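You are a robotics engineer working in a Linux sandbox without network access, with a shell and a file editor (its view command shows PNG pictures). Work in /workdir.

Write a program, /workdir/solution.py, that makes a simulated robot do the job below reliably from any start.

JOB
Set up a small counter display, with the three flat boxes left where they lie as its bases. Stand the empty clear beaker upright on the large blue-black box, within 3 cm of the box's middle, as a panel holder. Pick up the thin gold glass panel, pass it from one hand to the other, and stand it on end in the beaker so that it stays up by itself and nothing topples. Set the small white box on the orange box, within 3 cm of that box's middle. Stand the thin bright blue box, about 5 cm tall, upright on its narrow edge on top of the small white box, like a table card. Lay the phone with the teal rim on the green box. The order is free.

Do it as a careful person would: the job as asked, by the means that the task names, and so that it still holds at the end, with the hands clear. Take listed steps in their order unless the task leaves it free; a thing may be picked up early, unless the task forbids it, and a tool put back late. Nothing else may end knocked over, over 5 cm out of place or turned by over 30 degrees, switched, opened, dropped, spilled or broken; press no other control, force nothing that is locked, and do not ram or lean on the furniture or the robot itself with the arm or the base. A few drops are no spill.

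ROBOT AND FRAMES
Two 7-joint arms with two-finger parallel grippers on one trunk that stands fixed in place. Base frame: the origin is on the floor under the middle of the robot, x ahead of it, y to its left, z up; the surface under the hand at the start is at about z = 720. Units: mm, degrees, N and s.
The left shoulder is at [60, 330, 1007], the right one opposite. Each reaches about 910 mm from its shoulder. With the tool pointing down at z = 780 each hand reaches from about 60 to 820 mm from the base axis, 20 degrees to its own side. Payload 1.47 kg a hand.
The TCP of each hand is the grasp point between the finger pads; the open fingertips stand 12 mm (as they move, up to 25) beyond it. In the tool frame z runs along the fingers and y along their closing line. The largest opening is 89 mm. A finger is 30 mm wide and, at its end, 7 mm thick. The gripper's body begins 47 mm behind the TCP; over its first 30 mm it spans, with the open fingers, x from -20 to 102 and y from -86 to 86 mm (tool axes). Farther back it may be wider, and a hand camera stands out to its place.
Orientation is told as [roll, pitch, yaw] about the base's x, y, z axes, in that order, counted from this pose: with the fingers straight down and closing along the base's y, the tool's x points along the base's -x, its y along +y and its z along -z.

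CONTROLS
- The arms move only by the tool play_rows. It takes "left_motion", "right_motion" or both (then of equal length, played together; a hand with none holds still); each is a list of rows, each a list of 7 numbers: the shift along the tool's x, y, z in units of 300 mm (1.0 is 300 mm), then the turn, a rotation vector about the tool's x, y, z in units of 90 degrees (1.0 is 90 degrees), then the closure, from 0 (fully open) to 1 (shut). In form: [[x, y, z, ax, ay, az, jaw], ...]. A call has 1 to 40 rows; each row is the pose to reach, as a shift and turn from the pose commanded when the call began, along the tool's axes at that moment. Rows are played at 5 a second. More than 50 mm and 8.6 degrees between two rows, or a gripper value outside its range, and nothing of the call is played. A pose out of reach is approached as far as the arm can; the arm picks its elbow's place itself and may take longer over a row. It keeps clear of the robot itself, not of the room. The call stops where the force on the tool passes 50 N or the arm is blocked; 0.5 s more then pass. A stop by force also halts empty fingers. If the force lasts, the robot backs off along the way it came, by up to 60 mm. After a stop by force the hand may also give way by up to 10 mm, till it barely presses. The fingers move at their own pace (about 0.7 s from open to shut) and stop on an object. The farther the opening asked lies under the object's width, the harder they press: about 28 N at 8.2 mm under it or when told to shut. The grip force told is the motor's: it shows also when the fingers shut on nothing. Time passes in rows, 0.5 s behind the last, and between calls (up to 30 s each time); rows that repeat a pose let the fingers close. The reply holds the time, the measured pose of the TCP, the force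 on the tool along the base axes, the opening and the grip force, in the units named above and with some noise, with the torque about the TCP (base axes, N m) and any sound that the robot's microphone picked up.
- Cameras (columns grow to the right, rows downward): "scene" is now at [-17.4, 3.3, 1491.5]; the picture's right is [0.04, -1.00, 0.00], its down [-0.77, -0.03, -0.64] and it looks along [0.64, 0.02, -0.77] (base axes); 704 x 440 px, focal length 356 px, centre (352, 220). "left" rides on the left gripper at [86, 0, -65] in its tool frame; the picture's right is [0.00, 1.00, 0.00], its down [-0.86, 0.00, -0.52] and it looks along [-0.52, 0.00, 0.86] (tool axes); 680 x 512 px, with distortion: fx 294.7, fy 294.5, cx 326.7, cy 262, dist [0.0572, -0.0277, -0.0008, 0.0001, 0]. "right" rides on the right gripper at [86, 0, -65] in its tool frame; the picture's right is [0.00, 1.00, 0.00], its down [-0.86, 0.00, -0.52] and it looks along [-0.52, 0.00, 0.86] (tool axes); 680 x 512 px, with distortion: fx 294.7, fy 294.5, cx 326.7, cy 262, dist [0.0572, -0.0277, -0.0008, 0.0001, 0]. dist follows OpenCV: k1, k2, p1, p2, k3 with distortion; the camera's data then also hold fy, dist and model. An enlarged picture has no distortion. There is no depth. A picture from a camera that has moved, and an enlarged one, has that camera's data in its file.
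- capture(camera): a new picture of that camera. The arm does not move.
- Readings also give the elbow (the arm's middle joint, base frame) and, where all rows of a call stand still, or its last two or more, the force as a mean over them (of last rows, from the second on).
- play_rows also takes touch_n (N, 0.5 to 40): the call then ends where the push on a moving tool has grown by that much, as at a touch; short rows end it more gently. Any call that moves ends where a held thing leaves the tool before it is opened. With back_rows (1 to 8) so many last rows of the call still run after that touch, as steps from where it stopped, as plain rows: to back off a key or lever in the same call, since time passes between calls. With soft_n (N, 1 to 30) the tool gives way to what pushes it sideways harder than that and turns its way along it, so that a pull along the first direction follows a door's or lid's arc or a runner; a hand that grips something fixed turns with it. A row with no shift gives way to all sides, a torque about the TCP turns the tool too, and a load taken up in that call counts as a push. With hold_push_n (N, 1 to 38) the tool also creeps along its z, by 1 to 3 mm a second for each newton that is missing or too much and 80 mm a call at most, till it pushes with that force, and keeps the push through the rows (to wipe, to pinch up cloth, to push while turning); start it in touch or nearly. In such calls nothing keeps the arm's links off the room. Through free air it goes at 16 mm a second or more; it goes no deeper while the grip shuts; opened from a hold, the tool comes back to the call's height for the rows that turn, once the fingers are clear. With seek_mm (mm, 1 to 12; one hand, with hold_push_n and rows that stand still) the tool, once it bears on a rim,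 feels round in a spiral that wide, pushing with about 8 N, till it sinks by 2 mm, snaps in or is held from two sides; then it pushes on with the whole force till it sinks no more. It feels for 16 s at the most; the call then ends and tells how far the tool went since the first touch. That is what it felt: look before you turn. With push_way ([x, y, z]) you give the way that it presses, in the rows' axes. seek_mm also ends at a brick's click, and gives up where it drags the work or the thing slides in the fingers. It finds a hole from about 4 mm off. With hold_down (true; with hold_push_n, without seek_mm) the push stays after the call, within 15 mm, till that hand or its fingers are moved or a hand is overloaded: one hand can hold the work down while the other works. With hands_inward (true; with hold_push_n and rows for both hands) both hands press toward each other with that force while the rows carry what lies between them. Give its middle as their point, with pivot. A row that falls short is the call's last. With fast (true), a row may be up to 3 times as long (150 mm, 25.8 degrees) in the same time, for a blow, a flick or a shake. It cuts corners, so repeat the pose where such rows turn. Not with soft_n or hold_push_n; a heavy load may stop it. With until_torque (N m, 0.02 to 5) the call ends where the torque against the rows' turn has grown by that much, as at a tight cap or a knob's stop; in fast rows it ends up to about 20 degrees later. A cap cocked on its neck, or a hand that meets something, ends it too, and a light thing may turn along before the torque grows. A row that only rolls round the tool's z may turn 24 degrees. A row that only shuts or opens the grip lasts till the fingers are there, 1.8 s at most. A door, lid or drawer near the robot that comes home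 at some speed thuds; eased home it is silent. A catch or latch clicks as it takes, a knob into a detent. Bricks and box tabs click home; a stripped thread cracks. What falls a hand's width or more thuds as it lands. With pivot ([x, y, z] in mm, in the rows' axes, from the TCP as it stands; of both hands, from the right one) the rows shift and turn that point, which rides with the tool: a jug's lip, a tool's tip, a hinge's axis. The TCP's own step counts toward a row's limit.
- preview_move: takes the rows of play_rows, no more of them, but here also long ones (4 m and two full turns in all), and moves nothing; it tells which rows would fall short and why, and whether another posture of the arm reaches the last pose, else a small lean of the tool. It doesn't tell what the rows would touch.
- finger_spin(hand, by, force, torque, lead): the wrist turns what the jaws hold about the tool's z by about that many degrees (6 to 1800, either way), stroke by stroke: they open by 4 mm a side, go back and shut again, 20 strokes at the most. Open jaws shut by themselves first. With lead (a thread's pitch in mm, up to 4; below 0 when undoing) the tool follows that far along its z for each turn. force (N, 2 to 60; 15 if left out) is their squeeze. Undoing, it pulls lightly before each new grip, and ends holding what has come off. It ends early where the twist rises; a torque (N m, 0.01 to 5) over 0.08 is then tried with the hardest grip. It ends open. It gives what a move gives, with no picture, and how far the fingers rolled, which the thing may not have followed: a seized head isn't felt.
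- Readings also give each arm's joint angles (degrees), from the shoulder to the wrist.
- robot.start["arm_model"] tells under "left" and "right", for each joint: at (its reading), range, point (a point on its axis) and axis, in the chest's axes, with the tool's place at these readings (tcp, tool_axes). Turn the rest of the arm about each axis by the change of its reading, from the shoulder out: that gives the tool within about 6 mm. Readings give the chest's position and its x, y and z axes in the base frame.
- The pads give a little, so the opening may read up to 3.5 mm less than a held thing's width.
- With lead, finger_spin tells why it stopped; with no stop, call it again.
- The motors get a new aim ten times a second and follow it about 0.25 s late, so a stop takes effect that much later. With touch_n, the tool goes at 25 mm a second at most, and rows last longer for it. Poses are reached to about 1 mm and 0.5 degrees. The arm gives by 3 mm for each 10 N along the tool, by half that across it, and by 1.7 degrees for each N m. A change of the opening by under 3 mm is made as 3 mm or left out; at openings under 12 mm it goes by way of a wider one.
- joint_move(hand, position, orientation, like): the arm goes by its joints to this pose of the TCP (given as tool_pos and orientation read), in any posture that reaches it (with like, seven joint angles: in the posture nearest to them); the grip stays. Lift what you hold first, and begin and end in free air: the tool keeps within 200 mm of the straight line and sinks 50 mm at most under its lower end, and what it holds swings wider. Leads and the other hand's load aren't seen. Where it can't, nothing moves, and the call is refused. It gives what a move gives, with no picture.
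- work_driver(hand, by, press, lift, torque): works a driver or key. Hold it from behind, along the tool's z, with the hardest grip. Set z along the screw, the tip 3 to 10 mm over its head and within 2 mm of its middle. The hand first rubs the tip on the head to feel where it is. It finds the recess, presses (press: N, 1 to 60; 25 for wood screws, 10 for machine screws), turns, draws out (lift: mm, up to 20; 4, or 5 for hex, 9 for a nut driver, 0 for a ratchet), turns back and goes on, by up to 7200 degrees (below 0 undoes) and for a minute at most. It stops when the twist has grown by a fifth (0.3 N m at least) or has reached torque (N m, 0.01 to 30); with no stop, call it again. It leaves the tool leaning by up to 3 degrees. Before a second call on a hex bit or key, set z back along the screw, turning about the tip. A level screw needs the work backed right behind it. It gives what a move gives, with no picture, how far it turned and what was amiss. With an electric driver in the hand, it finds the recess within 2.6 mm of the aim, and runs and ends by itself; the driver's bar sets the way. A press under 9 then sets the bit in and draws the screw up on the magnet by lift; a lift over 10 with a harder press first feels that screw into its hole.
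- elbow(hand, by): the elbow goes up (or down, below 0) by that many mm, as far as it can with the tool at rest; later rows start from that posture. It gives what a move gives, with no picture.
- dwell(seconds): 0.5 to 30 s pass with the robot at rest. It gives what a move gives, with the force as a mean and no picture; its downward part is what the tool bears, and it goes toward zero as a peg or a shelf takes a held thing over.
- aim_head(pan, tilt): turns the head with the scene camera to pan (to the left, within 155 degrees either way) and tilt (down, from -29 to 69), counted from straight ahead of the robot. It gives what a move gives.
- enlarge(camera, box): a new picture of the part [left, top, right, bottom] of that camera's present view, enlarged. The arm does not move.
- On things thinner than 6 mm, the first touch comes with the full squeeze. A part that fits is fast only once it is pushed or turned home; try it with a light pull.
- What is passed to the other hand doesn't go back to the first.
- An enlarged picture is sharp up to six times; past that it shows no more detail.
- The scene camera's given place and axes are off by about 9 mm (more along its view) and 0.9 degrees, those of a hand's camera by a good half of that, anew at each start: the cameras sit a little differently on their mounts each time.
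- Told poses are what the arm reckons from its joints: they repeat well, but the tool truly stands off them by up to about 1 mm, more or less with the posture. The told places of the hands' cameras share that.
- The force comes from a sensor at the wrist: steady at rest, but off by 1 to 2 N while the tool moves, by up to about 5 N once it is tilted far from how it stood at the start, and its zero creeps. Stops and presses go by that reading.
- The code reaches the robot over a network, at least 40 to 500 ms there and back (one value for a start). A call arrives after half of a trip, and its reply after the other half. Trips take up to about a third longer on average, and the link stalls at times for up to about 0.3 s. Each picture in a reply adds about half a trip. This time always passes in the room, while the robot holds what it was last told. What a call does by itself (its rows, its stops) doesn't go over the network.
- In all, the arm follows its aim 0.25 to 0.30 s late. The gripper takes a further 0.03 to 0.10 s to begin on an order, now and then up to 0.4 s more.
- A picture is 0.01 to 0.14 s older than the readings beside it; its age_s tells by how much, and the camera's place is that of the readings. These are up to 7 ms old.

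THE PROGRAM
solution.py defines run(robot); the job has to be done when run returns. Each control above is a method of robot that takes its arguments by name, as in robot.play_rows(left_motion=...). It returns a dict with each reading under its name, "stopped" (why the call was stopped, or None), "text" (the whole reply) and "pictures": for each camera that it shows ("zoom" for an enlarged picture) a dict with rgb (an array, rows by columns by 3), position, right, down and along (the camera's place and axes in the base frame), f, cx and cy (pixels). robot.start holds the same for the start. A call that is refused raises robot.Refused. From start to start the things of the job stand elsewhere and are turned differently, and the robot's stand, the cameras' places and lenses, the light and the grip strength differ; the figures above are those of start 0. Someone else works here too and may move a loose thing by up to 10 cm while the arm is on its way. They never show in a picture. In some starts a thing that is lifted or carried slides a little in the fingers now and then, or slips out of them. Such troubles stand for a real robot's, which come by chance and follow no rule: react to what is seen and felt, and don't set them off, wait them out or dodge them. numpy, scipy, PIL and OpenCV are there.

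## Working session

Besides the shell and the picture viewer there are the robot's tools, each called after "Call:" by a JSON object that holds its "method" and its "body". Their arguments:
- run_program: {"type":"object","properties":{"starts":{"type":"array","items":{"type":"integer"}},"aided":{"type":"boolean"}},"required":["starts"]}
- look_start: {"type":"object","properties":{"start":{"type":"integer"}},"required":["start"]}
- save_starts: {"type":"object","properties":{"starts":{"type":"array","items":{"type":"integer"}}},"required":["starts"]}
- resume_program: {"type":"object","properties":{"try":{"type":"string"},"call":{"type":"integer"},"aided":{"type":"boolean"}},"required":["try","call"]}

Start 0 reads:
t: 0.0
left_tool_pos: [333.6, 205.5, 1136.6]
left_orientation: [0.0, 0.0, 0.0]
left_contact_force: [0.0, 0.0, 0.0]
left_moment: [0.0, 0.0, 0.0]
left_finger_gap: 88.7
left_gripper_force: 0.1
left_joint angles: [67.5, -38.3, -26.5, 117.7, -16.2, 97.2, -135.9]
left_elbow: [26.1, 473.0, 1265.8]
right_tool_pos: [374.6, -114.1, 1150.3]
right_orientation: [0.1, 0.0, -0.1]
right_contact_force: [0.0, 0.0, 0.0]
right_moment: [0.0, 0.0, 0.0]
right_finger_gap: 88.7
right_gripper_force: 0.1
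right_joint angles: [55.9, -17.5, -17.0, 103.7, -5.0, 93.0, -140.6]
right_elbow: [50.0, -371.9, 1302.1]
chest position: [0.1, 0.0, 1006.9]
chest axes: [[1.0, 0.0, 0.0], [0.0, 1.0, 0.0], [0.0, 0.0, 1.0]]
head pan, tilt: [2.2, 50.5]
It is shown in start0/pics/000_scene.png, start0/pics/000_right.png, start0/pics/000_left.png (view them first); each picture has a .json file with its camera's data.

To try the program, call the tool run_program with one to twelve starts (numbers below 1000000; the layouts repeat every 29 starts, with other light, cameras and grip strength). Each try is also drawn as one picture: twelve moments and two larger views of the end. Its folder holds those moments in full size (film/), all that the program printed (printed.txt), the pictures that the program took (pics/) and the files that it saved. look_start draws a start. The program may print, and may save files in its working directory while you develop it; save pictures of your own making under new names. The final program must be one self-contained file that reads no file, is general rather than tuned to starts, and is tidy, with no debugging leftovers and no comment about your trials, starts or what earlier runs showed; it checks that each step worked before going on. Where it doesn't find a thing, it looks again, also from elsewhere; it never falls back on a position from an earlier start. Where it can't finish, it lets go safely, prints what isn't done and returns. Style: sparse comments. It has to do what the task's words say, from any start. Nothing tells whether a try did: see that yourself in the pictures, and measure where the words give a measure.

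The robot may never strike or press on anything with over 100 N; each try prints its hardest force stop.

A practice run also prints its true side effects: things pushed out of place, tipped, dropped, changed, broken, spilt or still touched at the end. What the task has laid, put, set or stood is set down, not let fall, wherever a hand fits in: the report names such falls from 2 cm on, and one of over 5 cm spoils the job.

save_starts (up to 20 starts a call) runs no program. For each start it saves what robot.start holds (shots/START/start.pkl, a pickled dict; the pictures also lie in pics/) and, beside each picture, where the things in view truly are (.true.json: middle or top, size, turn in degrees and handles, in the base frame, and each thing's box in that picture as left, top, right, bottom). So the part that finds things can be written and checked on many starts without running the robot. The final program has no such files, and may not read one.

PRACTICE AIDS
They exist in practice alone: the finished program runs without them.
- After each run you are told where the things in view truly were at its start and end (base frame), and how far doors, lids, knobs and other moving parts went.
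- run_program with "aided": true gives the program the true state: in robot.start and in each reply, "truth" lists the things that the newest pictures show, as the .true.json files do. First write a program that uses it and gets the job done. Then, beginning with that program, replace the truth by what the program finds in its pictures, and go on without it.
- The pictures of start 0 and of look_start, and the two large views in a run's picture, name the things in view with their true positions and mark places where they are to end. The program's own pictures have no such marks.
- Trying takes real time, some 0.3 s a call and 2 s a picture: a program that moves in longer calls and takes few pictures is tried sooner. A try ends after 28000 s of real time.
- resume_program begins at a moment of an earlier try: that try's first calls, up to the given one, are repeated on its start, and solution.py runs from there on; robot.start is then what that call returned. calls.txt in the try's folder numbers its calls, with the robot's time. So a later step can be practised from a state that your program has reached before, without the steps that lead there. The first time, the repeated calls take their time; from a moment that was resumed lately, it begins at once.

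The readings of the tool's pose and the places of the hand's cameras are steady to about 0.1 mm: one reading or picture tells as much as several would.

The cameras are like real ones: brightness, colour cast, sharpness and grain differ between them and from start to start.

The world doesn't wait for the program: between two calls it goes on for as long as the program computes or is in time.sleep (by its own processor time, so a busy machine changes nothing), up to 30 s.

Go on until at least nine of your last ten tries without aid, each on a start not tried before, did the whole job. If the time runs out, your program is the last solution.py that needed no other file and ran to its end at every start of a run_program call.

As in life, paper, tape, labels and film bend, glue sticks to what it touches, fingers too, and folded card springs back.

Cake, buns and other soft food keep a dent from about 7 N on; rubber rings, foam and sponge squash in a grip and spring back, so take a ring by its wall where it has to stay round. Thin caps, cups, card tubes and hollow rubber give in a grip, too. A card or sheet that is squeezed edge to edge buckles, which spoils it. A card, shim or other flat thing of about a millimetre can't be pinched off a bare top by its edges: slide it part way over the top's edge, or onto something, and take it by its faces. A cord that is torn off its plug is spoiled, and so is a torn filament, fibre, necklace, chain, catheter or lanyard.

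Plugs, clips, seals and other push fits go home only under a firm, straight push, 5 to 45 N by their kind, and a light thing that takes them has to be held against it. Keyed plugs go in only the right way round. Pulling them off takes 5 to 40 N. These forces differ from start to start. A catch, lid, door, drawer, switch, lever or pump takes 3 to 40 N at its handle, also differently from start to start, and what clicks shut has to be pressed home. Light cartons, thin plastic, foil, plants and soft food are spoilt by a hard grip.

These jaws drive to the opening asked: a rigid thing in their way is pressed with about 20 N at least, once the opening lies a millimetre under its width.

```bash
cd /workdir; ls -laR . | head -50; cat start0/pics/*.json; nproc; free -g; python3 -c "import cv2, numpy, scipy; print(cv2.__version__, numpy.__version__, scipy.__version__)"; pip list 2>/dev/null
```

```text
.:
total 16
drwxr-xr-x  4 agent agent 4096 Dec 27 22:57 .
drwxr-xr-x 22 root  root  4096 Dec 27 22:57 ..
drwxr-xr-x  2 agent agent 4096 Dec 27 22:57 pics
drwxr-xr-x  3 agent agent 4096 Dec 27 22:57 start0

./pics:
total 8
drwxr-xr-x 2 agent agent 4096 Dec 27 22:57 .
drwxr-xr-x 4 agent agent 4096 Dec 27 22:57 ..

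./start0:
total 12
drwxr-xr-x 3 agent agent 4096 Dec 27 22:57 .
drwxr-xr-x 4 agent agent 4096 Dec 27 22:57 ..
drwxr-xr-x 2 agent agent 4096 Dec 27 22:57 pics

./start0/pics:
total 1344
drwxr-xr-x 2 agent agent   4096 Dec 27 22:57 .
drwxr-xr-x 3 agent agent   4096 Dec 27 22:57 ..
-rw-r--r-- 1 agent agent    271 Jan  1  1970 000_left.json
-rw-r--r-- 1 agent agent 509922 Jan  1  1970 000_left.png
-rw-r--r-- 1 agent agent    273 Jan  1  1970 000_right.json
-rw-r--r-- 1 agent agent 427277 Jan  1  1970 000_right.png
-rw-r--r-- 1 agent agent    193 Jan  1  1970 000_scene.json
-rw-r--r-- 1 agent agent 411321 Jan  1  1970 000_scene.png
{"position": [247.2, 205.2, 1200.3], "right": [-0.0002, 1.0, 0.0012], "down": [0.8563, -0.0004, 0.5164], "along": [0.5164, 0.001, -0.8563], "f": 294.7, "cx": 326.7, "cy": 262.0, "fy": 294.5, "dist": [0.0572, -0.0277, -0.0008, 0.0001, 0], "model": "radial", "age_s": 0.03}{"position": [289.1, -113.5, 1215.8], "right": [0.0014, 1.0, 0.0033], "down": [0.8563, -0.0029, 0.5165], "along": [0.5165, 0.0021, -0.8563], "f": 294.7, "cx": 326.7, "cy": 262.0, "fy": 294.5, "dist": [0.0572, -0.0277, -0.0008, 0.0001, 0], "model": "radial", "age_s": 0.024}{"position": [-17.4, 3.3, 1491.5], "right": [0.0391, -0.9992, 0.0], "down": [-0.771, -0.0301, -0.6361], "along": [0.6357, 0.0249, -0.7716], "f": 355.7, "cx": 352.0, "cy": 220.0, "age_s": 0.044}2
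               total        used        free      shared  buff/cache   available
Mem:               3           0           3           0           0           3
Swap:              0           0           0
4.12.0 2.3.5 1.16.1
```

View /workdir/start0/pics/000_scene.png

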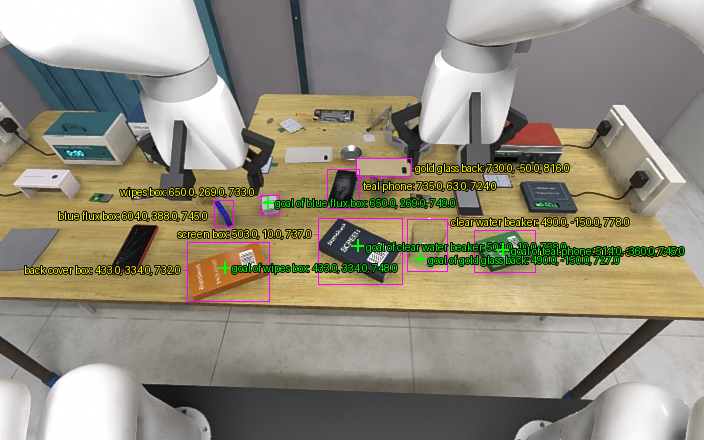

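View /workdir/start0/pics/000_right.png

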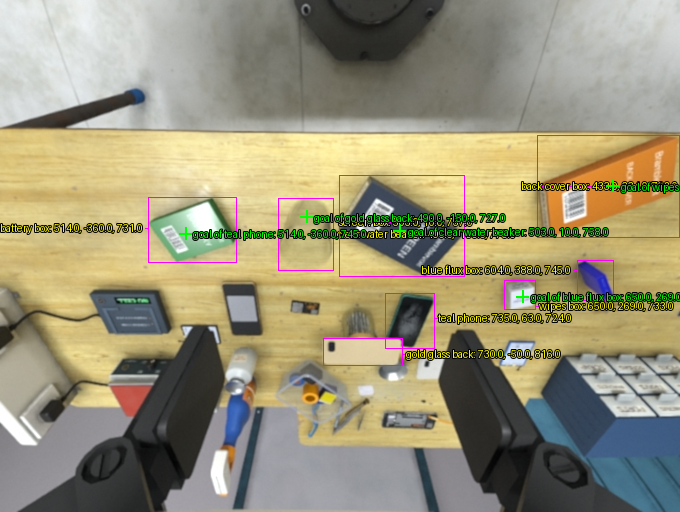

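View /workdir/start0/pics/000_left.png

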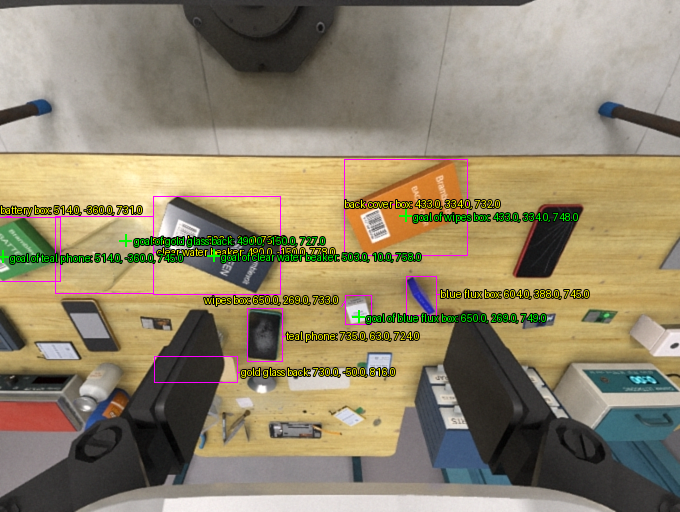

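Call:
{"method": "save_starts", "body": {"starts": [0,1,2,3,4,5,6,7,8,9,10,11,12,13,14,15,16,17,18,19]}}

```text
shots/0: start.pkl, pics/000_scene.true.json, pics/000_right.true.json, pics/000_left.true.json
shots/1: start.pkl, pics/000_scene.true.json, pics/000_right.true.json, pics/000_left.true.json
shots/2: start.pkl, pics/000_scene.true.json, pics/000_right.true.json, pics/000_left.true.json
shots/3: start.pkl, pics/000_scene.true.json, pics/000_right.true.json, pics/000_left.true.json
shots/4: start.pkl, pics/000_scene.true.json, pics/000_right.true.json, pics/000_left.true.json
shots/5: start.pkl, pics/000_scene.true.json, pics/000_right.true.json, pics/000_left.true.json
shots/6: start.pkl, pics/000_scene.true.json, pics/000_right.true.json, pics/000_left.true.json
shots/7: start.pkl, pics/000_scene.true.json, pics/000_right.true.json, pics/000_left.true.json
shots/8: start.pkl, pics/000_scene.true.json, pics/000_right.true.json, pics/000_left.true.json
shots/9: start.pkl, pics/000_scene.true.json, pics/000_right.true.json, pics/000_left.true.json
shots/10: start.pkl, pics/000_scene.true.json, pics/000_right.true.json, pics/000_left.true.json
shots/11: start.pkl, pics/000_scene.true.json, pics/000_right.true.json, pics/000_left.true.json
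shots/12: start.pkl, pics/000_scene.true.json, pics/000_right.true.json, pics/000_left.true.json
shots/13: start.pkl, pics/000_scene.true.json, pics/000_right.true.json, pics/000_left.true.json
shots/14: start.pkl, pics/000_scene.true.json, pics/000_right.true.json, pics/000_left.true.json
shots/15: start.pkl, pics/000_scene.true.json, pics/000_right.true.json, pics/000_left.true.json
shots/16: start.pkl, pics/000_scene.true.json, pics/000_right.true.json, pics/000_left.true.json
shots/17: start.pkl, pics/000_scene.true.json, pics/000_right.true.json, pics/000_left.true.json
shots/18: start.pkl, pics/000_scene.true.json, pics/000_right.true.json, pics/000_left.true.json
shots/19: start.pkl, pics/000_scene.true.json, pics/000_right.true.json, pics/000_left.true.json
```

```bash
cd /workdir; ls -R shots/0; cat shots/0/pics/000_scene.true.json; echo; python3 -c "
import pickle
d=pickle.load(open('shots/0/start.pkl','rb'))
for k,v in d.items():
    if k=='pictures':
        for c,p in v.items(): print(c,{a:(b if a!='rgb' else b.shape) for a,b in p.items()})
    else: print(k,':',v)
"
```

```text
shots/0:
pics
start.pkl

shots/0/pics:
000_left.json
000_left.png
000_left.true.json
000_right.json
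000_right.png
000_right.true.json
000_scene.json
000_scene.png
000_scene.true.json
{"time_s": 0.0, "things": [{"name": "clear water beaker", "centre": [490.0, -150.0, 778.0], "size": [80.0, 78.0, 115.0], "yaw": 90.0, "tilt": 0, "foot_top_z": [720.0, 835.0], "box": [407, 219, 447, 271]}, {"name": "screen box", "centre": [503.0, 10.0, 737.0], "size": [100.0, 190.0, 35.0], "yaw": -29.0, "tilt": 0, "foot_top_z": [720.0, 755.0], "box": [318, 218, 402, 284]}, {"name": "gold glass back", "centre": [730.0, -50.0, 816.0], "size": [149.0, 71.0, 2.0], "yaw": 90.0, "tilt": 0, "foot_top_z": [815.0, 817.0], "box": [356, 158, 411, 176]}, {"name": "wipes box", "centre": [650.0, 269.0, 733.0], "size": [42.0, 46.0, 26.0], "yaw": -74.0, "tilt": 0, "foot_top_z": [720.0, 746.0], "box": [261, 195, 279, 215]}, {"name": "back cover box", "centre": [433.0, 334.0, 732.0], "size": [95.0, 180.0, 25.0], "yaw": 25.0, "tilt": 0, "foot_top_z": [720.0, 745.0], "box": [187, 242, 269, 301]}, {"name": "blue flux box", "centre": [604.0, 388.0, 745.0], "size": [15.0, 62.0, 50.0], "yaw": -52.0, "tilt": 0, "foot_top_z": [720.0, 770.0], "box": [214, 200, 233, 227]}, {"name": "teal phone", "centre": [735.0, 63.0, 724.0], "size": [71.0, 148.0, 8.0], "yaw": -99.0, "tilt": 0, "foot_top_z": [720.0, 728.0], "box": [327, 169, 359, 208]}, {"name": "battery box", "centre": [514.0, -360.0, 731.0], "size": [85.0, 120.0, 22.0], "yaw": 20.0, "tilt": 0, "foot_top_z": [720.0, 742.0], "box": [474, 230, 535, 272]}]}
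stopped : None
text : t: 0.0
left_tool_pos: [333.6, 205.5, 1136.6]
left_orientation: [0.0, 0.0, 0.0]
left_contact_force: [0.0, 0.0, 0.0]
left_moment: [0.0, 0.0, 0.0]
left_finger_gap: 88.7
left_gripper_force: 0.1
left_joint angles: [67.5, -38.3, -26.5, 117.7, -16.2, 97.2, -135.9]
left_elbow: [26.1, 473.0, 1265.8]
right_tool_pos: [374.6, -114.1, 1150.3]
right_orientation: [0.1, 0.0, -0.1]
right_contact_force: [0.0, 0.0, 0.0]
right_moment: [0.0, 0.0, 0.0]
right_finger_gap: 88.7
right_gripper_force: 0.1
right_joint angles: [55.9, -17.5, -17.0, 103.7, -5.0, 93.0, -140.6]
right_elbow: [50.0, -371.9, 1302.1]
chest position: [0.1, 0.0, 1006.9]
chest axes: [[1.0, 0.0, 0.0], [0.0, 1.0, 0.0], [0.0, 0.0, 1.0]]
head pan, tilt: [2.2, 50.5]
t : 0.0
left_tool_pos : [333.6, 205.5, 1136.6]
left_orientation : [0.0, 0.0, 0.0]
left_contact_force : [0.0, 0.0, 0.0]
left_moment : [0.0, 0.0, 0.0]
left_finger_gap : 88.7
left_gripper_force : 0.1
left_joint angles : [67.5, -38.3, -26.5, 117.7, -16.2, 97.2, -135.9]
left_elbow : [26.1, 473.0, 1265.8]
right_tool_pos : [374.6, -114.1, 1150.3]
right_orientation : [0.1, 0.0, -0.1]
right_contact_force : [0.0, 0.0, 0.0]
right_moment : [0.0, 0.0, 0.0]
right_finger_gap : 88.7
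right_gripper_force : 0.1
right_joint angles : [55.9, -17.5, -17.0, 103.7, -5.0, 93.0, -140.6]
right_elbow : [50.0, -371.9, 1302.1]
chest position : [0.1, 0.0, 1006.9]
chest axes : [[1.0, 0.0, 0.0], [0.0, 1.0, 0.0], [0.0, 0.0, 1.0]]
head pan, tilt : [2.2, 50.5]
scene {'position': array([ -17.4,    3.3, 1491.5]), 'right': array([ 0.0391, -0.9992,  0.    ]), 'down': array([-0.771 , -0.0301, -0.6361]), 'along': array([ 0.6357,  0.0249, -0.7716]), 'f': 355.7, 'cx': 352.0, 'cy': 220.0, 'age_s': 0.044, 'rgb': (440, 704, 3)}
right {'position': array([ 289.1, -113.5, 1215.8]), 'right': array([0.0014, 1.    , 0.0033]), 'down': array([ 0.8563, -0.0029,  0.5165]), 'along': array([ 0.5165,  0.0021, -0.8563]), 'f': 294.7, 'cx': 326.7, 'cy': 262.0, 'fy': 294.5, 'dist': array([ 0.0572, -0.0277, -0.0008,  0.0001,  0.    ]), 'model': 'radial', 'age_s': 0.024, 'rgb': (512, 680, 3)}
left {'position': array([ 247.2,  205.2, 1200.3]), 'right': array([-2.0e-04,  1.0e+00,  1.2e-03]), 'down': array([ 8.563e-01, -4.000e-04,  5.164e-01]), 'along': array([ 0.5164,  0.001 , -0.8563]), 'f': 294.7, 'cx': 326.7, 'cy': 262.0, 'fy': 294.5, 'dist': array([ 0.0572, -0.0277, -0.0008,  0.0001,  0.    ]), 'model': 'radial', 'age_s': 0.03, 'rgb': (512, 680, 3)}
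arm_model : {'left': {'at': [67.46, -38.28, -26.47, 117.66, -16.17, 97.23, -135.94], 'range': [[-175.0, 175.0], [-116.0, 118.0], [-175.0, 175.0], [-3.0, 181.0], [-175.0, 175.0], [-95.0, 178.0], [-175.0, 175.0]], 'point': [[60.0, 330.0, 0.0], [60.0, 330.0, 0.0], [-9.6, 497.7, 230.0], [26.2, 472.6, 259.1], [278.7, 258.6, 376.4], [278.7, 258.6, 376.4], [333.5, 205.7, 279.5]], 'axis': [[0.0, 0.0, -1.0], [0.9236, 0.3833, 0.0], [0.2374, -0.5722, -0.785], [0.6927, 0.6662, -0.2761], [-0.7134, 0.6892, -0.1268], [0.6948, 0.7192, 0.0001], [-0.0007, 0.0005, 1.0]], 'slides': [False, False, False, False, False, False, False], 'tcp': [333.6, 205.6, 129.7], 'tool_axes': [[-1.0, -0.0008, -0.0007], [-0.0008, 1.0, -0.0005], [0.0007, -0.0005, -1.0]]}, 'right': {'at': [55.92, -17.5, -17.01, 103.68, -5.01, 92.99, -140.55], 'range': [[-175.0, 175.0], [-116.0, 118.0], [-175.0, 175.0], [-3.0, 181.0], [-175.0, 175.0], [-95.0, 178.0], [-175.0, 175.0]], 'point': [[60.0, -330.0, 0.0], [60.0, -330.0, 0.0], [10.6, -403.0, 279.4], [50.2, -371.9, 294.5], [315.6, -162.8, 390.1], [315.6, -162.8, 390.1], [374.5, -114.4, 293.2]], 'axis': [[0.0, 0.0, 1.0], [-0.8283, 0.5603, 0.0], [-0.1685, -0.2491, 0.9537], [-0.6357, 0.7669, 0.088], [0.7718, 0.6336, 0.0538], [-0.6345, 0.7729, 0.0008], [0.0008, 0.0017, -1.0]], 'slides': [False, False, False, False, False, False, False], 'tcp': [374.6, -114.2, 143.4], 'tool_axes': [[-1.0, 0.0011, -0.0008], [0.0011, 1.0, 0.0017], [0.0008, 0.0017, -1.0]]}}
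```

View /workdir/shots/0/pics/000_scene.png

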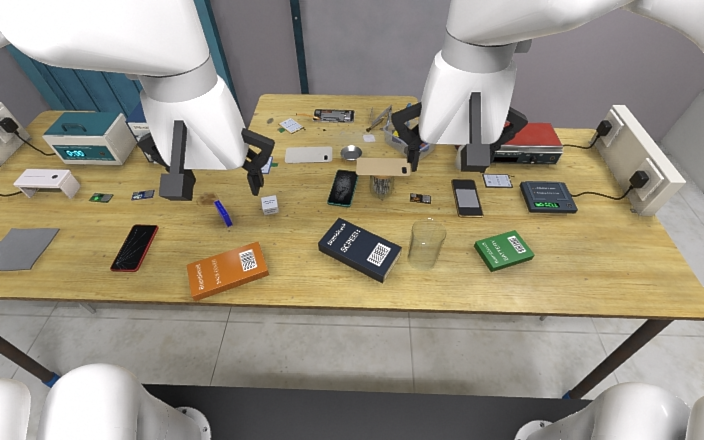

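Call:
{"method": "save_starts", "body": {"starts": [20,21,22,23,24,25,26,27,28,29,30,31,32,33,34,35,36,37,38,39]}}

```text
shots/20: start.pkl, pics/000_scene.true.json, pics/000_right.true.json, pics/000_left.true.json
shots/21: start.pkl, pics/000_scene.true.json, pics/000_right.true.json, pics/000_left.true.json
shots/22: start.pkl, pics/000_scene.true.json, pics/000_right.true.json, pics/000_left.true.json
shots/23: start.pkl, pics/000_scene.true.json, pics/000_right.true.json, pics/000_left.true.json
shots/24: start.pkl, pics/000_scene.true.json, pics/000_right.true.json, pics/000_left.true.json
shots/25: start.pkl, pics/000_scene.true.json, pics/000_right.true.json, pics/000_left.true.json
shots/26: start.pkl, pics/000_scene.true.json, pics/000_right.true.json, pics/000_left.true.json
shots/27: start.pkl, pics/000_scene.true.json, pics/000_right.true.json, pics/000_left.true.json
shots/28: start.pkl, pics/000_scene.true.json, pics/000_right.true.json, pics/000_left.true.json
shots/29: start.pkl, pics/000_scene.true.json, pics/000_right.true.json, pics/000_left.true.json
shots/30: start.pkl, pics/000_scene.true.json, pics/000_right.true.json, pics/000_left.true.json
shots/31: start.pkl, pics/000_scene.true.json, pics/000_right.true.json, pics/000_left.true.json
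shots/32: start.pkl, pics/000_scene.true.json, pics/000_right.true.json, pics/000_left.true.json
shots/33: start.pkl, pics/000_scene.true.json, pics/000_right.true.json, pics/000_left.true.json
shots/34: start.pkl, pics/000_scene.true.json, pics/000_right.true.json, pics/000_left.true.json
shots/35: start.pkl, pics/000_scene.true.json, pics/000_right.true.json, pics/000_left.true.json
shots/36: start.pkl, pics/000_scene.true.json, pics/000_right.true.json, pics/000_left.true.json
shots/37: start.pkl, pics/000_scene.true.json, pics/000_right.true.json, pics/000_left.true.json
shots/38: start.pkl, pics/000_scene.true.json, pics/000_right.true.json, pics/000_left.true.json
shots/39: start.pkl, pics/000_scene.true.json, pics/000_right.true.json, pics/000_left.true.json
```

```bash
cd /workdir; cat > tab.py <<'E'
import json,glob,pickle,sys
import numpy as np
names=['clear water beaker','screen box','gold glass back','wipes box','back cover box','blue flux box','teal phone','battery box']
T={}
for s in range(40):
    d={}
    for f in glob.glob(f'shots/{s}/pics/*.true.json'):
        for t in json.load(open(f))['things']: d[t['name']]=t
    T[s]=d
for n in names:
    print(n)
    for s in T:
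        t=T[s].get(n)
        if t: print('  ',s,[int(x) for x in t['centre']],[int(x) for x in t['size']],t['yaw'],t['tilt'],end=';' if s%3!=2 else '\n')
        else: print('  ',s,None)
    print()
print(set(k for s in T for k in T[s]))
for s in T:
    d=pickle.load(open(f'shots/{s}/start.pkl','rb'))
    print(s,d['left_tool_pos'],d['right_tool_pos'],d['head pan, tilt'],d['pictures']['scene']['f'],d['pictures']['left']['f'],d['chest position'])
E
python3 tab.py
```

```text
clear water beaker
   0 [490, -150, 778] [80, 78, 115] 90.0 0;   1 [490, -100, 778] [80, 78, 115] 90.0 0;   2 [540, -150, 778] [80, 78, 115] 90.0 0
   3 [390, -200, 778] [80, 78, 115] 90.0 0;   4 [490, -150, 778] [80, 78, 115] 90.0 0;   5 [540, -150, 778] [80, 78, 115] 90.0 0
   6 [540, -100, 778] [80, 78, 115] 90.0 0;   7 [540, -150, 778] [80, 78, 115] 90.0 0;   8 [540, -150, 778] [80, 78, 115] 90.0 0
   9 [540, -200, 778] [80, 78, 115] 90.0 0;   10 [540, -250, 778] [80, 78, 115] 90.0 0;   11 [490, -100, 778] [80, 78, 115] 90.0 0
   12 [490, -150, 778] [80, 78, 115] 90.0 0;   13 [540, -100, 778] [80, 78, 115] 90.0 0;   14 [490, -150, 778] [80, 78, 115] 90.0 0
   15 [540, -150, 778] [80, 78, 115] 90.0 0;   16 [540, -150, 778] [80, 78, 115] 90.0 0;   17 [540, -150, 778] [80, 78, 115] 90.0 0
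   18 [490, -200, 778] [80, 78, 115] 90.0 0;   19 [540, -150, 778] [80, 78, 115] 90.0 0;   20 [540, -150, 778] [80, 78, 115] 90.0 0
   21 [440, -150, 778] [80, 78, 115] 90.0 0;   22 [490, -150, 778] [80, 78, 115] 90.0 0;   23 [390, -200, 778] [80, 78, 115] 90.0 0
   24 [490, -150, 778] [80, 78, 115] 90.0 0;   25 [490, -150, 778] [80, 78, 115] 90.0 0;   26 [540, -150, 778] [80, 78, 115] 90.0 0
   27 [540, -200, 778] [80, 78, 115] 90.0 0;   28 [490, -200, 778] [80, 78, 115] 90.0 0;   29 [490, -150, 778] [80, 78, 115] 90.0 0
   30 [490, -100, 778] [80, 78, 115] 90.0 0;   31 [540, -150, 778] [80, 78, 115] 90.0 0;   32 [390, -200, 778] [80, 78, 115] 90.0 0
   33 [490, -150, 778] [80, 78, 115] 90.0 0;   34 [540, -150, 778] [80, 78, 115] 90.0 0;   35 [540, -100, 778] [80, 78, 115] 90.0 0
   36 [540, -150, 778] [80, 78, 115] 90.0 0;   37 [540, -150, 778] [80, 78, 115] 90.0 0;   38 [540, -200, 778] [80, 78, 115] 90.0 0
   39 [540, -250, 778] [80, 78, 115] 90.0 0;
screen box
   0 [503, 10, 737] [100, 190, 35] -29.0 0;   1 [427, 106, 737] [100, 190, 35] -126.0 0;   2 [506, 92, 737] [100, 190, 35] -5.0 0
   3 [315, 63, 737] [100, 190, 35] -15.0 0;   4 [495, 16, 737] [100, 190, 35] 153.0 0;   5 [498, 2, 737] [100, 190, 35] 59.0 0
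   6 [552, 125, 737] [100, 190, 35] -89.0 0;   7 [573, 64, 737] [100, 190, 35] -34.0 0;   8 [485, 97, 737] [100, 190, 35] 49.0 0
   9 [560, 41, 737] [100, 190, 35] -22.0 0;   10 [540, -75, 737] [100, 190, 35] 143.0 0;   11 [453, 83, 737] [100, 190, 35] -49.0 0
   12 [521, 14, 737] [100, 190, 35] -159.0 0;   13 [593, 174, 737] [100, 190, 35] 0.0 0;   14 [441, 135, 737] [100, 190, 35] -65.0 0
   15 [513, 34, 737] [100, 190, 35] 161.0 0;   16 [479, 69, 737] [100, 190, 35] -1.0 0;   17 [509, 7, 737] [100, 190, 35] 62.0 0
   18 [421, -15, 737] [100, 190, 35] -81.0 0;   19 [482, 25, 737] [100, 190, 35] -171.0 0;   20 [533, 21, 737] [100, 190, 35] 119.0 0
   21 [361, 18, 737] [100, 190, 35] -169.0 0;   22 [561, -21, 737] [100, 190, 35] 105.0 0;   23 [331, -16, 737] [100, 190, 35] -172.0 0
   24 [421, 67, 737] [100, 190, 35] -38.0 0;   25 [441, 108, 737] [100, 190, 35] -88.0 0;   26 [484, 6, 737] [100, 190, 35] 135.0 0
   27 [504, -7, 737] [100, 190, 35] -14.0 0;   28 [479, -58, 737] [100, 190, 35] 97.0 0;   29 [503, 10, 737] [100, 190, 35] -29.0 0
   30 [427, 106, 737] [100, 190, 35] -126.0 0;   31 [506, 92, 737] [100, 190, 35] -5.0 0;   32 [315, 63, 737] [100, 190, 35] -15.0 0
   33 [495, 16, 737] [100, 190, 35] 153.0 0;   34 [498, 2, 737] [100, 190, 35] 59.0 0;   35 [552, 125, 737] [100, 190, 35] -89.0 0
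   36 [573, 64, 737] [100, 190, 35] -34.0 0;   37 [485, 97, 737] [100, 190, 35] 49.0 0;   38 [560, 41, 737] [100, 190, 35] -22.0 0
   39 [540, -75, 737] [100, 190, 35] 143.0 0;
gold glass back
   0 [730, -50, 816] [149, 71, 2] 90.0 0;   1 [730, 0, 816] [149, 71, 2] 90.0 0;   2 [780, -50, 816] [149, 71, 2] 90.0 0
   3 [630, -100, 816] [149, 71, 2] 90.0 0;   4 [730, -50, 816] [149, 71, 2] 90.0 0;   5 [780, -50, 816] [149, 71, 2] 90.0 0
   6 [780, 0, 816] [149, 71, 2] 90.0 0;   7 [780, -50, 816] [149, 71, 2] 90.0 0;   8 [780, -50, 816] [149, 71, 2] 90.0 0
   9 [780, -100, 816] [149, 71, 2] 90.0 0;   10 [780, -150, 816] [149, 71, 2] 90.0 0;   11 [730, 0, 816] [149, 71, 2] 90.0 0
   12 [730, -50, 816] [149, 71, 2] 90.0 0;   13 [780, 0, 816] [149, 71, 2] 90.0 0;   14 [730, -50, 816] [149, 71, 2] 90.0 0
   15 [780, -50, 816] [149, 71, 2] 90.0 0;   16 [780, -50, 816] [149, 71, 2] 90.0 0;   17 [780, -50, 816] [149, 71, 2] 90.0 0
   18 [730, -100, 816] [149, 71, 2] 90.0 0;   19 [780, -50, 816] [149, 71, 2] 90.0 0;   20 [780, -50, 816] [149, 71, 2] 90.0 0
   21 [680, -50, 816] [149, 71, 2] 90.0 0;   22 [730, -50, 816] [149, 71, 2] 90.0 0;   23 [630, -100, 816] [149, 71, 2] 90.0 0
   24 [730, -50, 816] [149, 71, 2] 90.0 0;   25 [730, -50, 816] [149, 71, 2] 90.0 0;   26 [780, -50, 816] [149, 71, 2] 90.0 0
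   27 [780, -100, 816] [149, 71, 2] 90.0 0;   28 [730, -100, 816] [149, 71, 2] 90.0 0;   29 [730, -50, 816] [149, 71, 2] 90.0 0
   30 [730, 0, 816] [149, 71, 2] 90.0 0;   31 [780, -50, 816] [149, 71, 2] 90.0 0;   32 [630, -100, 816] [149, 71, 2] 90.0 0
   33 [730, -50, 816] [149, 71, 2] 90.0 0;   34 [780, -50, 816] [149, 71, 2] 90.0 0;   35 [780, 0, 816] [149, 71, 2] 90.0 0
   36 [780, -50, 816] [149, 71, 2] 90.0 0;   37 [780, -50, 816] [149, 71, 2] 90.0 0;   38 [780, -100, 816] [149, 71, 2] 90.0 0
   39 [780, -150, 816] [149, 71, 2] 90.0 0;
wipes box
   0 [650, 269, 733] [42, 46, 26] -74.0 0;   1 [693, 253, 733] [42, 46, 26] -42.0 0;   2 [703, 278, 733] [42, 46, 26] 86.0 0
   3 [574, 235, 733] [42, 46, 26] 143.0 0;   4 [748, 209, 733] [42, 46, 26] 161.0 0;   5 [651, 281, 733] [42, 46, 26] 6.0 0
   6 [805, 322, 733] [42, 46, 26] 152.0 0;   7 [724, 221, 733] [42, 46, 26] -80.0 0;   8 [713, 284, 733] [42, 46, 26] -119.0 0
   9 [822, 222, 733] [42, 46, 26] 90.0 0;   10 [700, 115, 733] [42, 46, 26] -94.0 0;   11 [529, 236, 733] [42, 46, 26] -126.0 0
   12 [754, 220, 733] [42, 46, 26] -160.0 0;   13 [700, 290, 733] [42, 46, 26] 90.0 0;   14 [690, 186, 733] [42, 46, 26] -5.0 0
   15 [741, 194, 733] [42, 46, 26] 122.0 0;   16 [614, 196, 733] [42, 46, 26] 49.0 0;   17 [632, 193, 733] [42, 46, 26] -123.0 0
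   18 [643, 148, 733] [42, 46, 26] 107.0 0;   19 [687, 193, 733] [42, 46, 26] -6.0 0;   20 [602, 165, 733] [42, 46, 26] -33.0 0
   21 [498, 249, 733] [42, 46, 26] -67.0 0;   22 [729, 211, 733] [42, 46, 26] 119.0 0;   23 [563, 210, 733] [42, 46, 26] 32.0 0
   24 [602, 182, 733] [42, 46, 26] -30.0 0;   25 [749, 208, 733] [42, 46, 26] 64.0 0;   26 [720, 127, 733] [42, 46, 26] -169.0 0
   27 [773, 187, 733] [42, 46, 26] 9.0 0;   28 [650, 190, 733] [42, 46, 26] 90.0 0;   29 [650, 269, 733] [42, 46, 26] -74.0 0
   30 [693, 253, 733] [42, 46, 26] -42.0 0;   31 [703, 278, 733] [42, 46, 26] 86.0 0;   32 [574, 235, 733] [42, 46, 26] 143.0 0
   33 [748, 209, 733] [42, 46, 26] 161.0 0;   34 [651, 281, 733] [42, 46, 26] 6.0 0;   35 [805, 322, 733] [42, 46, 26] 152.0 0
   36 [724, 221, 733] [42, 46, 26] -80.0 0;   37 [713, 284, 733] [42, 46, 26] -119.0 0;   38 [822, 222, 733] [42, 46, 26] 90.0 0
   39 [700, 115, 733] [42, 46, 26] -94.0 0;
back cover box
   0 [433, 334, 732] [95, 180, 25] 25.0 0;   1 [548, 354, 732] [95, 180, 25] -168.0 0;   2 [466, 325, 732] [95, 180, 25] -9.0 0
   3 [395, 284, 732] [95, 180, 25] 145.0 0;   4 [526, 301, 732] [95, 180, 25] -28.0 0;   5 [522, 327, 732] [95, 180, 25] -143.0 0
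   6 [591, 407, 732] [95, 180, 25] -158.0 0;   7 [557, 361, 732] [95, 180, 25] -174.0 0;   8 [468, 308, 732] [95, 180, 25] 138.0 0
   9 [554, 262, 732] [95, 180, 25] 135.0 0;   10 [486, 150, 732] [95, 180, 25] -174.0 0;   11 [500, 350, 732] [95, 180, 25] 90.0 0
   12 [520, 330, 732] [95, 180, 25] 43.0 0;   13 [449, 326, 732] [95, 180, 25] 172.0 0;   14 [435, 302, 732] [95, 180, 25] -86.0 0
   15 [557, 329, 732] [95, 180, 25] 119.0 0;   16 [469, 281, 732] [95, 180, 25] -176.0 0;   17 [479, 232, 732] [95, 180, 25] 60.0 0
   18 [458, 194, 732] [95, 180, 25] -54.0 0;   19 [550, 274, 732] [95, 180, 25] 149.0 0;   20 [469, 250, 732] [95, 180, 25] -91.0 0
   21 [348, 265, 732] [95, 180, 25] -169.0 0;   22 [457, 284, 732] [95, 180, 25] -133.0 0;   23 [414, 280, 732] [95, 180, 25] -177.0 0
   24 [413, 310, 732] [95, 180, 25] 26.0 0;   25 [484, 275, 732] [95, 180, 25] -56.0 0;   26 [510, 264, 732] [95, 180, 25] 39.0 0
   27 [495, 222, 732] [95, 180, 25] -23.0 0;   28 [513, 217, 732] [95, 180, 25] -97.0 0;   29 [433, 334, 732] [95, 180, 25] 25.0 0
   30 [548, 354, 732] [95, 180, 25] -168.0 0;   31 [466, 325, 732] [95, 180, 25] -9.0 0;   32 [395, 284, 732] [95, 180, 25] 145.0 0
   33 [526, 301, 732] [95, 180, 25] -28.0 0;   34 [522, 327, 732] [95, 180, 25] -143.0 0;   35 [591, 407, 732] [95, 180, 25] -158.0 0
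   36 [557, 361, 732] [95, 180, 25] -174.0 0;   37 [468, 308, 732] [95, 180, 25] 138.0 0;   38 [554, 262, 732] [95, 180, 25] 135.0 0
   39 [486, 150, 732] [95, 180, 25] -174.0 0;
blue flux box
   0 [604, 388, 745] [15, 62, 50] -52.0 0;   1 [752, 438, 745] [15, 62, 50] -22.0 0;   2 [694, 353, 745] [15, 62, 50] 140.0 0
   3 [623, 334, 745] [15, 62, 50] 104.0 0;   4 [753, 341, 745] [15, 62, 50] -108.0 0;   5 [703, 373, 745] [15, 62, 50] -66.0 0
   6 [735, 448, 745] [15, 62, 50] 82.0 0;   7 [670, 397, 745] [15, 62, 50] -27.0 0;   8 [640, 346, 745] [15, 62, 50] 1.0 0
   9 [732, 354, 745] [15, 62, 50] -17.0 0;   10 [713, 318, 745] [15, 62, 50] 84.0 0;   11 [663, 374, 745] [15, 62, 50] -59.0 0
   12 [728, 410, 745] [15, 62, 50] 99.0 0;   13 [613, 376, 745] [15, 62, 50] 73.0 0;   14 [619, 384, 745] [15, 62, 50] -164.0 0
   15 [773, 411, 745] [15, 62, 50] -177.0 0;   16 [610, 306, 745] [15, 62, 50] 86.0 0;   17 [582, 388, 745] [15, 62, 50] -139.0 0
   18 [592, 355, 745] [15, 62, 50] -44.0 0;   19 [684, 321, 745] [15, 62, 50] -28.0 0;   20 [627, 334, 745] [15, 62, 50] 64.0 0
   21 [533, 335, 745] [15, 62, 50] 126.0 0;   22 [711, 305, 745] [15, 62, 50] 178.0 0;   23 [551, 339, 745] [15, 62, 50] -71.0 0
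   24 [686, 332, 745] [15, 62, 50] -73.0 0;   25 [693, 363, 745] [15, 62, 50] 115.0 0;   26 [681, 335, 745] [15, 62, 50] -84.0 0
   27 [669, 323, 745] [15, 62, 50] -47.0 0;   28 [658, 345, 745] [15, 62, 50] 108.0 0;   29 [604, 388, 745] [15, 62, 50] -52.0 0
   30 [752, 438, 745] [15, 62, 50] -22.0 0;   31 [694, 353, 745] [15, 62, 50] 140.0 0;   32 [623, 334, 745] [15, 62, 50] 104.0 0
   33 [753, 341, 745] [15, 62, 50] -108.0 0;   34 [703, 373, 745] [15, 62, 50] -66.0 0;   35 [735, 448, 745] [15, 62, 50] 82.0 0
   36 [670, 397, 745] [15, 62, 50] -27.0 0;   37 [640, 346, 745] [15, 62, 50] 1.0 0;   38 [732, 354, 745] [15, 62, 50] -17.0 0
   39 [713, 318, 745] [15, 62, 50] 84.0 0;
teal phone
   0 [735, 63, 724] [71, 148, 8] -99.0 0;   1 [701, 114, 724] [71, 148, 8] -76.0 0;   2 [734, 124, 724] [71, 148, 8] -70.0 0
   3 [684, 136, 724] [71, 148, 8] 178.0 0;   4 [704, 78, 724] [71, 148, 8] 112.0 0;   5 [619, 168, 724] [71, 148, 8] 92.0 0
   6 [733, 172, 724] [71, 148, 8] 36.0 0;   7 [809, 98, 724] [71, 148, 8] 18.0 0;   8 [742, 93, 724] [71, 148, 8] -14.0 0
   9 [753, 97, 724] [71, 148, 8] 142.0 0;   10 [721, -19, 724] [71, 148, 8] 164.0 0;   11 [706, 189, 724] [71, 148, 8] -95.0 0
   12 [577, 174, 724] [71, 148, 8] 88.0 0;   13 [735, 208, 724] [71, 148, 8] 92.0 0;   14 [675, 54, 724] [71, 148, 8] -98.0 0
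   15 [559, 193, 724] [71, 148, 8] -88.0 0;   16 [659, -69, 724] [71, 148, 8] -171.0 0;   17 [734, 252, 724] [71, 148, 8] -17.0 0
   18 [723, 288, 724] [71, 148, 8] -152.0 0;   19 [653, -22, 724] [71, 148, 8] -94.0 0;   20 [784, 219, 724] [71, 148, 8] -167.0 0
   21 [700, 185, 724] [71, 148, 8] -91.0 0;   22 [645, 249, 724] [71, 148, 8] -1.0 0;   23 [680, 59, 724] [71, 148, 8] -175.0 0
   24 [782, 185, 724] [71, 148, 8] -19.0 0;   25 [624, 61, 724] [71, 148, 8] 11.0 0;   26 [642, 59, 724] [71, 148, 8] 1.0 0
   27 [639, 73, 724] [71, 148, 8] -11.0 0;   28 [756, 67, 724] [71, 148, 8] 148.0 0;   29 [735, 63, 724] [71, 148, 8] -99.0 0
   30 [701, 114, 724] [71, 148, 8] -76.0 0;   31 [734, 124, 724] [71, 148, 8] -70.0 0;   32 [684, 136, 724] [71, 148, 8] 178.0 0
   33 [704, 78, 724] [71, 148, 8] 112.0 0;   34 [619, 168, 724] [71, 148, 8] 92.0 0;   35 [733, 172, 724] [71, 148, 8] 36.0 0
   36 [809, 98, 724] [71, 148, 8] 18.0 0;   37 [742, 93, 724] [71, 148, 8] -14.0 0;   38 [753, 97, 724] [71, 148, 8] 142.0 0
   39 [721, -19, 724] [71, 148, 8] 164.0 0;
battery box
   0 [514, -360, 731] [85, 120, 22] 20.0 0;   1 [475, -327, 731] [85, 120, 22] -143.0 0;   2 [484, -303, 731] [85, 120, 22] -132.0 0
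   3 [436, -374, 731] [85, 120, 22] -124.0 0;   4 [518, -399, 731] [85, 120, 22] -113.0 0;   5 [487, -316, 731] [85, 120, 22] -61.0 0
   6 [488, -236, 731] [85, 120, 22] -150.0 0;   7 [519, -333, 731] [85, 120, 22] -171.0 0;   8 [557, -302, 731] [85, 120, 22] -99.0 0
   9 [518, -372, 731] [85, 120, 22] -125.0 0;   10 [570, -375, 731] [85, 120, 22] -103.0 0;   11 [447, -282, 731] [85, 120, 22] 47.0 0
   12 [443, -360, 731] [85, 120, 22] 117.0 0;   13 [473, -225, 731] [85, 120, 22] -160.0 0;   14 [462, -293, 731] [85, 120, 22] -59.0 0
   15 [458, -294, 731] [85, 120, 22] 82.0 0;   16 [587, -350, 731] [85, 120, 22] 103.0 0;   17 [528, -256, 731] [85, 120, 22] 84.0 0
   18 [477, -378, 731] [85, 120, 22] 98.0 0;   19 [608, -411, 731] [85, 120, 22] -73.0 0;   20 [501, -287, 731] [85, 120, 22] -24.0 0
   21 [455, -295, 731] [85, 120, 22] -111.0 0;   22 [437, -342, 731] [85, 120, 22] -80.0 0;   23 [406, -394, 731] [85, 120, 22] 153.0 0
   24 [439, -332, 731] [85, 120, 22] -86.0 0;   25 [475, -258, 731] [85, 120, 22] 80.0 0;   26 [540, -394, 731] [85, 120, 22] 57.0 0
   27 [495, -420, 731] [85, 120, 22] 65.0 0;   28 [492, -353, 731] [85, 120, 22] 109.0 0;   29 [514, -360, 731] [85, 120, 22] 20.0 0
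   30 [475, -327, 731] [85, 120, 22] -143.0 0;   31 [484, -303, 731] [85, 120, 22] -132.0 0;   32 [436, -374, 731] [85, 120, 22] -124.0 0
   33 [518, -399, 731] [85, 120, 22] -113.0 0;   34 [487, -316, 731] [85, 120, 22] -61.0 0;   35 [488, -236, 731] [85, 120, 22] -150.0 0
   36 [519, -333, 731] [85, 120, 22] -171.0 0;   37 [557, -302, 731] [85, 120, 22] -99.0 0;   38 [518, -372, 731] [85, 120, 22] -125.0 0
   39 [570, -375, 731] [85, 120, 22] -103.0 0;
{'wipes box', 'teal phone', 'blue flux box', 'battery box', 'cotton bud pot', 'screen box', 'black circuit board', 'clear water beaker', 'gold glass back', 'back cover box'}
0 [333.6, 205.5, 1136.6] [374.6, -114.1, 1150.3] [2.2, 50.5] 355.7 294.7 [0.1, 0.0, 1006.9]
1 [349.8, 176.4, 1144.3] [380.9, -89.3, 1122.7] [-8.8, 46.9] 302.7 294.7 [-0.0, 0.0, 1007.1]
2 [355.6, 163.2, 1153.5] [383.9, -78.0, 1081.0] [4.9, 43.8] 326.1 294.7 [-0.1, -0.0, 1006.9]
3 [402.8, 227.7, 1091.5] [365.2, -140.7, 1125.6] [-12.3, 62.3] 299.7 294.7 [-0.0, -0.2, 1006.9]
4 [417.0, 200.7, 1076.4] [371.9, -121.4, 1134.3] [2.7, 47.7] 302.6 294.7 [0.2, -0.1, 1007.0]
5 [390.6, 248.2, 1121.1] [378.8, -98.4, 1139.0] [-3.8, 54.2] 362.1 294.7 [-0.2, -0.0, 1007.0]
6 [391.7, 246.1, 1109.4] [459.7, -53.9, 1120.4] [-4.5, 58.6] 289.9 294.7 [-0.1, -0.0, 1007.1]
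7 [415.2, 204.7, 1049.8] [369.3, -130.0, 1087.8] [-5.9, 56.1] 363.7 294.7 [0.1, -0.0, 1007.1]
8 [397.5, 236.7, 1092.2] [384.4, -74.9, 1077.7] [2.3, 50.4] 320.0 294.7 [0.1, 0.1, 1007.2]
9 [432.7, 163.7, 1061.1] [353.6, -168.5, 1102.9] [-5.4, 51.2] 337.7 294.7 [0.1, 0.1, 1007.0]
10 [358.1, 158.0, 1109.7] [344.6, -185.8, 1127.1] [-11.4, 47.7] 366.0 294.7 [0.2, -0.2, 1007.0]
11 [409.7, 216.8, 1090.7] [384.4, -73.4, 1123.2] [10.7, 52.3] 276.4 294.7 [-0.1, -0.1, 1007.0]
12 [412.1, 211.2, 1096.0] [378.0, -102.7, 1117.6] [0.2, 52.7] 353.8 294.7 [-0.0, 0.0, 1006.9]
13 [366.2, 282.5, 1088.8] [386.4, -65.6, 1063.3] [-5.0, 46.9] 327.8 294.7 [0.0, -0.1, 1007.0]
14 [405.1, 223.4, 1048.9] [378.3, -100.2, 1101.5] [3.1, 57.5] 364.8 294.7 [0.2, -0.0, 1007.0]
15 [387.9, 252.9, 1092.0] [384.8, -72.8, 1095.6] [12.4, 57.6] 310.0 294.7 [-0.0, 0.0, 1006.8]
16 [355.1, 165.6, 1141.3] [375.2, -112.6, 1101.1] [1.0, 59.3] 318.3 294.7 [-0.2, 0.1, 1007.0]
17 [385.9, 256.1, 1131.1] [454.0, -89.8, 1050.1] [13.3, 53.4] 352.0 294.7 [0.1, 0.0, 1007.0]
18 [360.3, 152.8, 1091.8] [362.5, -147.6, 1155.2] [-14.1, 57.2] 332.1 294.7 [-0.1, -0.1, 1006.9]
19 [344.2, 186.1, 1106.3] [376.5, -106.2, 1082.5] [8.3, 43.5] 292.2 294.7 [0.0, 0.1, 1006.8]
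20 [331.4, 209.6, 1147.1] [378.8, -100.6, 1122.2] [6.4, 46.1] 287.9 294.7 [-0.1, 0.0, 1007.1]
21 [386.2, 255.3, 1113.2] [368.2, -133.3, 1095.7] [-10.5, 63.6] 316.8 294.7 [-0.3, -0.0, 1007.1]
22 [345.3, 185.1, 1155.5] [375.6, -111.7, 1069.9] [9.9, 45.8] 351.6 294.7 [-0.2, 0.0, 1006.9]
23 [402.8, 228.4, 1093.5] [354.3, -167.9, 1121.3] [4.8, 49.1] 300.4 294.7 [0.1, 0.0, 1007.0]
24 [360.5, 152.7, 1100.6] [374.8, -112.8, 1076.7] [10.1, 60.1] 316.9 294.7 [-0.0, -0.1, 1006.9]
25 [348.6, 177.5, 1118.9] [363.4, -144.8, 1154.0] [-5.0, 49.4] 277.9 294.7 [0.0, 0.1, 1007.0]
26 [356.8, 161.2, 1087.2] [422.5, -188.0, 1050.7] [-9.4, 49.4] 264.1 294.7 [0.0, -0.1, 1007.0]
27 [372.7, 120.6, 1120.9] [363.1, -147.1, 1096.5] [-13.9, 52.7] 363.9 294.7 [0.1, 0.0, 1006.8]
28 [344.9, 185.8, 1133.8] [374.9, -112.4, 1089.3] [-13.4, 41.6] 267.4 294.7 [0.1, 0.1, 1006.8]
29 [347.2, 180.7, 1125.0] [382.1, -87.7, 1097.9] [9.6, 48.9] 341.7 294.7 [0.1, -0.0, 1006.9]
30 [411.7, 211.3, 1085.6] [387.7, -57.0, 1124.2] [4.7, 47.8] 266.8 294.7 [0.0, 0.0, 1007.1]
31 [411.2, 213.1, 1059.5] [433.7, -161.9, 1072.0] [-5.2, 49.6] 319.0 294.7 [0.0, -0.1, 1007.0]
32 [330.3, 209.9, 1151.7] [360.5, -153.1, 1131.4] [-12.9, 53.5] 318.2 294.7 [0.3, 0.0, 1007.0]
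33 [427.5, 178.0, 1080.9] [376.2, -106.1, 1082.1] [-8.2, 47.7] 336.4 294.7 [-0.0, 0.1, 1007.1]
34 [334.5, 203.8, 1154.5] [441.7, -138.7, 1057.0] [-1.6, 60.7] 273.1 294.7 [0.0, 0.0, 1007.0]
35 [402.4, 228.8, 1051.3] [518.5, -79.9, 1095.8] [17.5, 51.9] 263.2 294.7 [0.1, 0.0, 1006.9]
36 [352.3, 170.6, 1094.3] [382.7, -82.8, 1085.6] [0.8, 52.1] 285.6 294.7 [-0.0, 0.1, 1006.9]
37 [376.6, 269.1, 1080.3] [377.3, -103.6, 1116.2] [20.6, 53.9] 273.2 294.7 [-0.1, -0.1, 1007.0]
38 [360.8, 153.4, 1109.8] [446.5, -121.3, 1051.7] [-9.7, 56.5] 323.2 294.7 [-0.1, -0.1, 1006.9]
39 [368.8, 131.9, 1126.1] [341.3, -192.6, 1138.1] [-1.0, 60.4] 274.1 294.7 [-0.1, 0.0, 1007.0]
```

```bash
cd /workdir; cat > mosaic.py <<'E'
import sys,cv2,numpy as np
def mosaic(files,cols,out,scale=1.0):
    ims=[cv2.imread(f) if isinstance(f,str) else f for f in files]
    h=max(i.shape[0] for i in ims); w=max(i.shape[1] for i in ims)
    rows=(len(ims)+cols-1)//cols
    M=np.zeros((rows*h,cols*w,3),np.uint8)
    for k,i in enumerate(ims):
        M[k//cols*h:k//cols*h+i.shape[0],k%cols*w:k%cols*w+i.shape[1]]=i
    if scale!=1: M=cv2.resize(M,None,fx=scale,fy=scale,interpolation=cv2.INTER_AREA)
    cv2.imwrite(out,M)
if __name__=='__main__':
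    mosaic(sys.argv[4:],int(sys.argv[2]),sys.argv[1],float(sys.argv[3]))
E
mkdir -p v; python3 mosaic.py v/m.png 2 1 shots/{1,3,6,10,16,21}/pics/000_scene.png; grep -l "cotton\|circuit" shots/*/pics/*.true.json | head -20; grep -ho '{"name": "\(cotton\|black circ\)[^}]*}' shots/*/pics/*.true.json | head
```

```text
shots/17/pics/000_left.true.json
shots/17/pics/000_right.true.json
shots/17/pics/000_scene.true.json
shots/3/pics/000_left.true.json
shots/3/pics/000_right.true.json
shots/3/pics/000_scene.true.json
shots/35/pics/000_left.true.json
shots/35/pics/000_right.true.json
shots/35/pics/000_scene.true.json
shots/38/pics/000_left.true.json
shots/38/pics/000_right.true.json
shots/38/pics/000_scene.true.json
{"name": "cotton bud pot", "centre": [780.0, -50.0, 767.0], "size": [74.0, 74.0, 95.0], "yaw": 90.0, "tilt": 0, "foot_top_z": [720.0, 815.0], "box": [195, 323, 206, 347]}
{"name": "black circuit board", "centre": [750.0, -165.0, 721.0], "size": [62.0, 34.0, 3.0], "yaw": 82.0, "tilt": 0, "foot_top_z": [720.0, 723.0], "box": [113, 316, 147, 331]}
{"name": "cotton bud pot", "centre": [780.0, -50.0, 767.0], "size": [74.0, 74.0, 95.0], "yaw": 90.0, "tilt": 0, "foot_top_z": [720.0, 815.0], "box": [327, 323, 372, 367]}
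{"name": "black circuit board", "centre": [750.0, -165.0, 721.0], "size": [62.0, 34.0, 3.0], "yaw": 82.0, "tilt": 0, "foot_top_z": [720.0, 723.0], "box": [265, 316, 300, 334]}
{"name": "cotton bud pot", "centre": [780.0, -50.0, 767.0], "size": [74.0, 74.0, 95.0], "yaw": 90.0, "tilt": 0, "foot_top_z": [720.0, 815.0], "box": [424, 148, 446, 173]}
{"name": "black circuit board", "centre": [750.0, -165.0, 721.0], "size": [62.0, 34.0, 3.0], "yaw": 82.0, "tilt": 0, "foot_top_z": [720.0, 723.0], "box": [462, 173, 485, 186]}
{"name": "cotton bud pot", "centre": [630.0, -100.0, 767.0], "size": [74.0, 74.0, 95.0], "yaw": 90.0, "tilt": 0, "foot_top_z": [720.0, 815.0], "box": [90, 266, 164, 305]}
{"name": "cotton bud pot", "centre": [630.0, -100.0, 767.0], "size": [74.0, 74.0, 95.0], "yaw": 90.0, "tilt": 0, "foot_top_z": [720.0, 815.0], "box": [330, 277, 369, 309]}
{"name": "cotton bud pot", "centre": [630.0, -100.0, 767.0], "size": [74.0, 74.0, 95.0], "yaw": 90.0, "tilt": 0, "foot_top_z": [720.0, 815.0], "box": [321, 130, 344, 153]}
{"name": "cotton bud pot", "centre": [780.0, 0.0, 767.0], "size": [74.0, 74.0, 95.0], "yaw": 90.0, "tilt": 0, "foot_top_z": [720.0, 815.0]}
```

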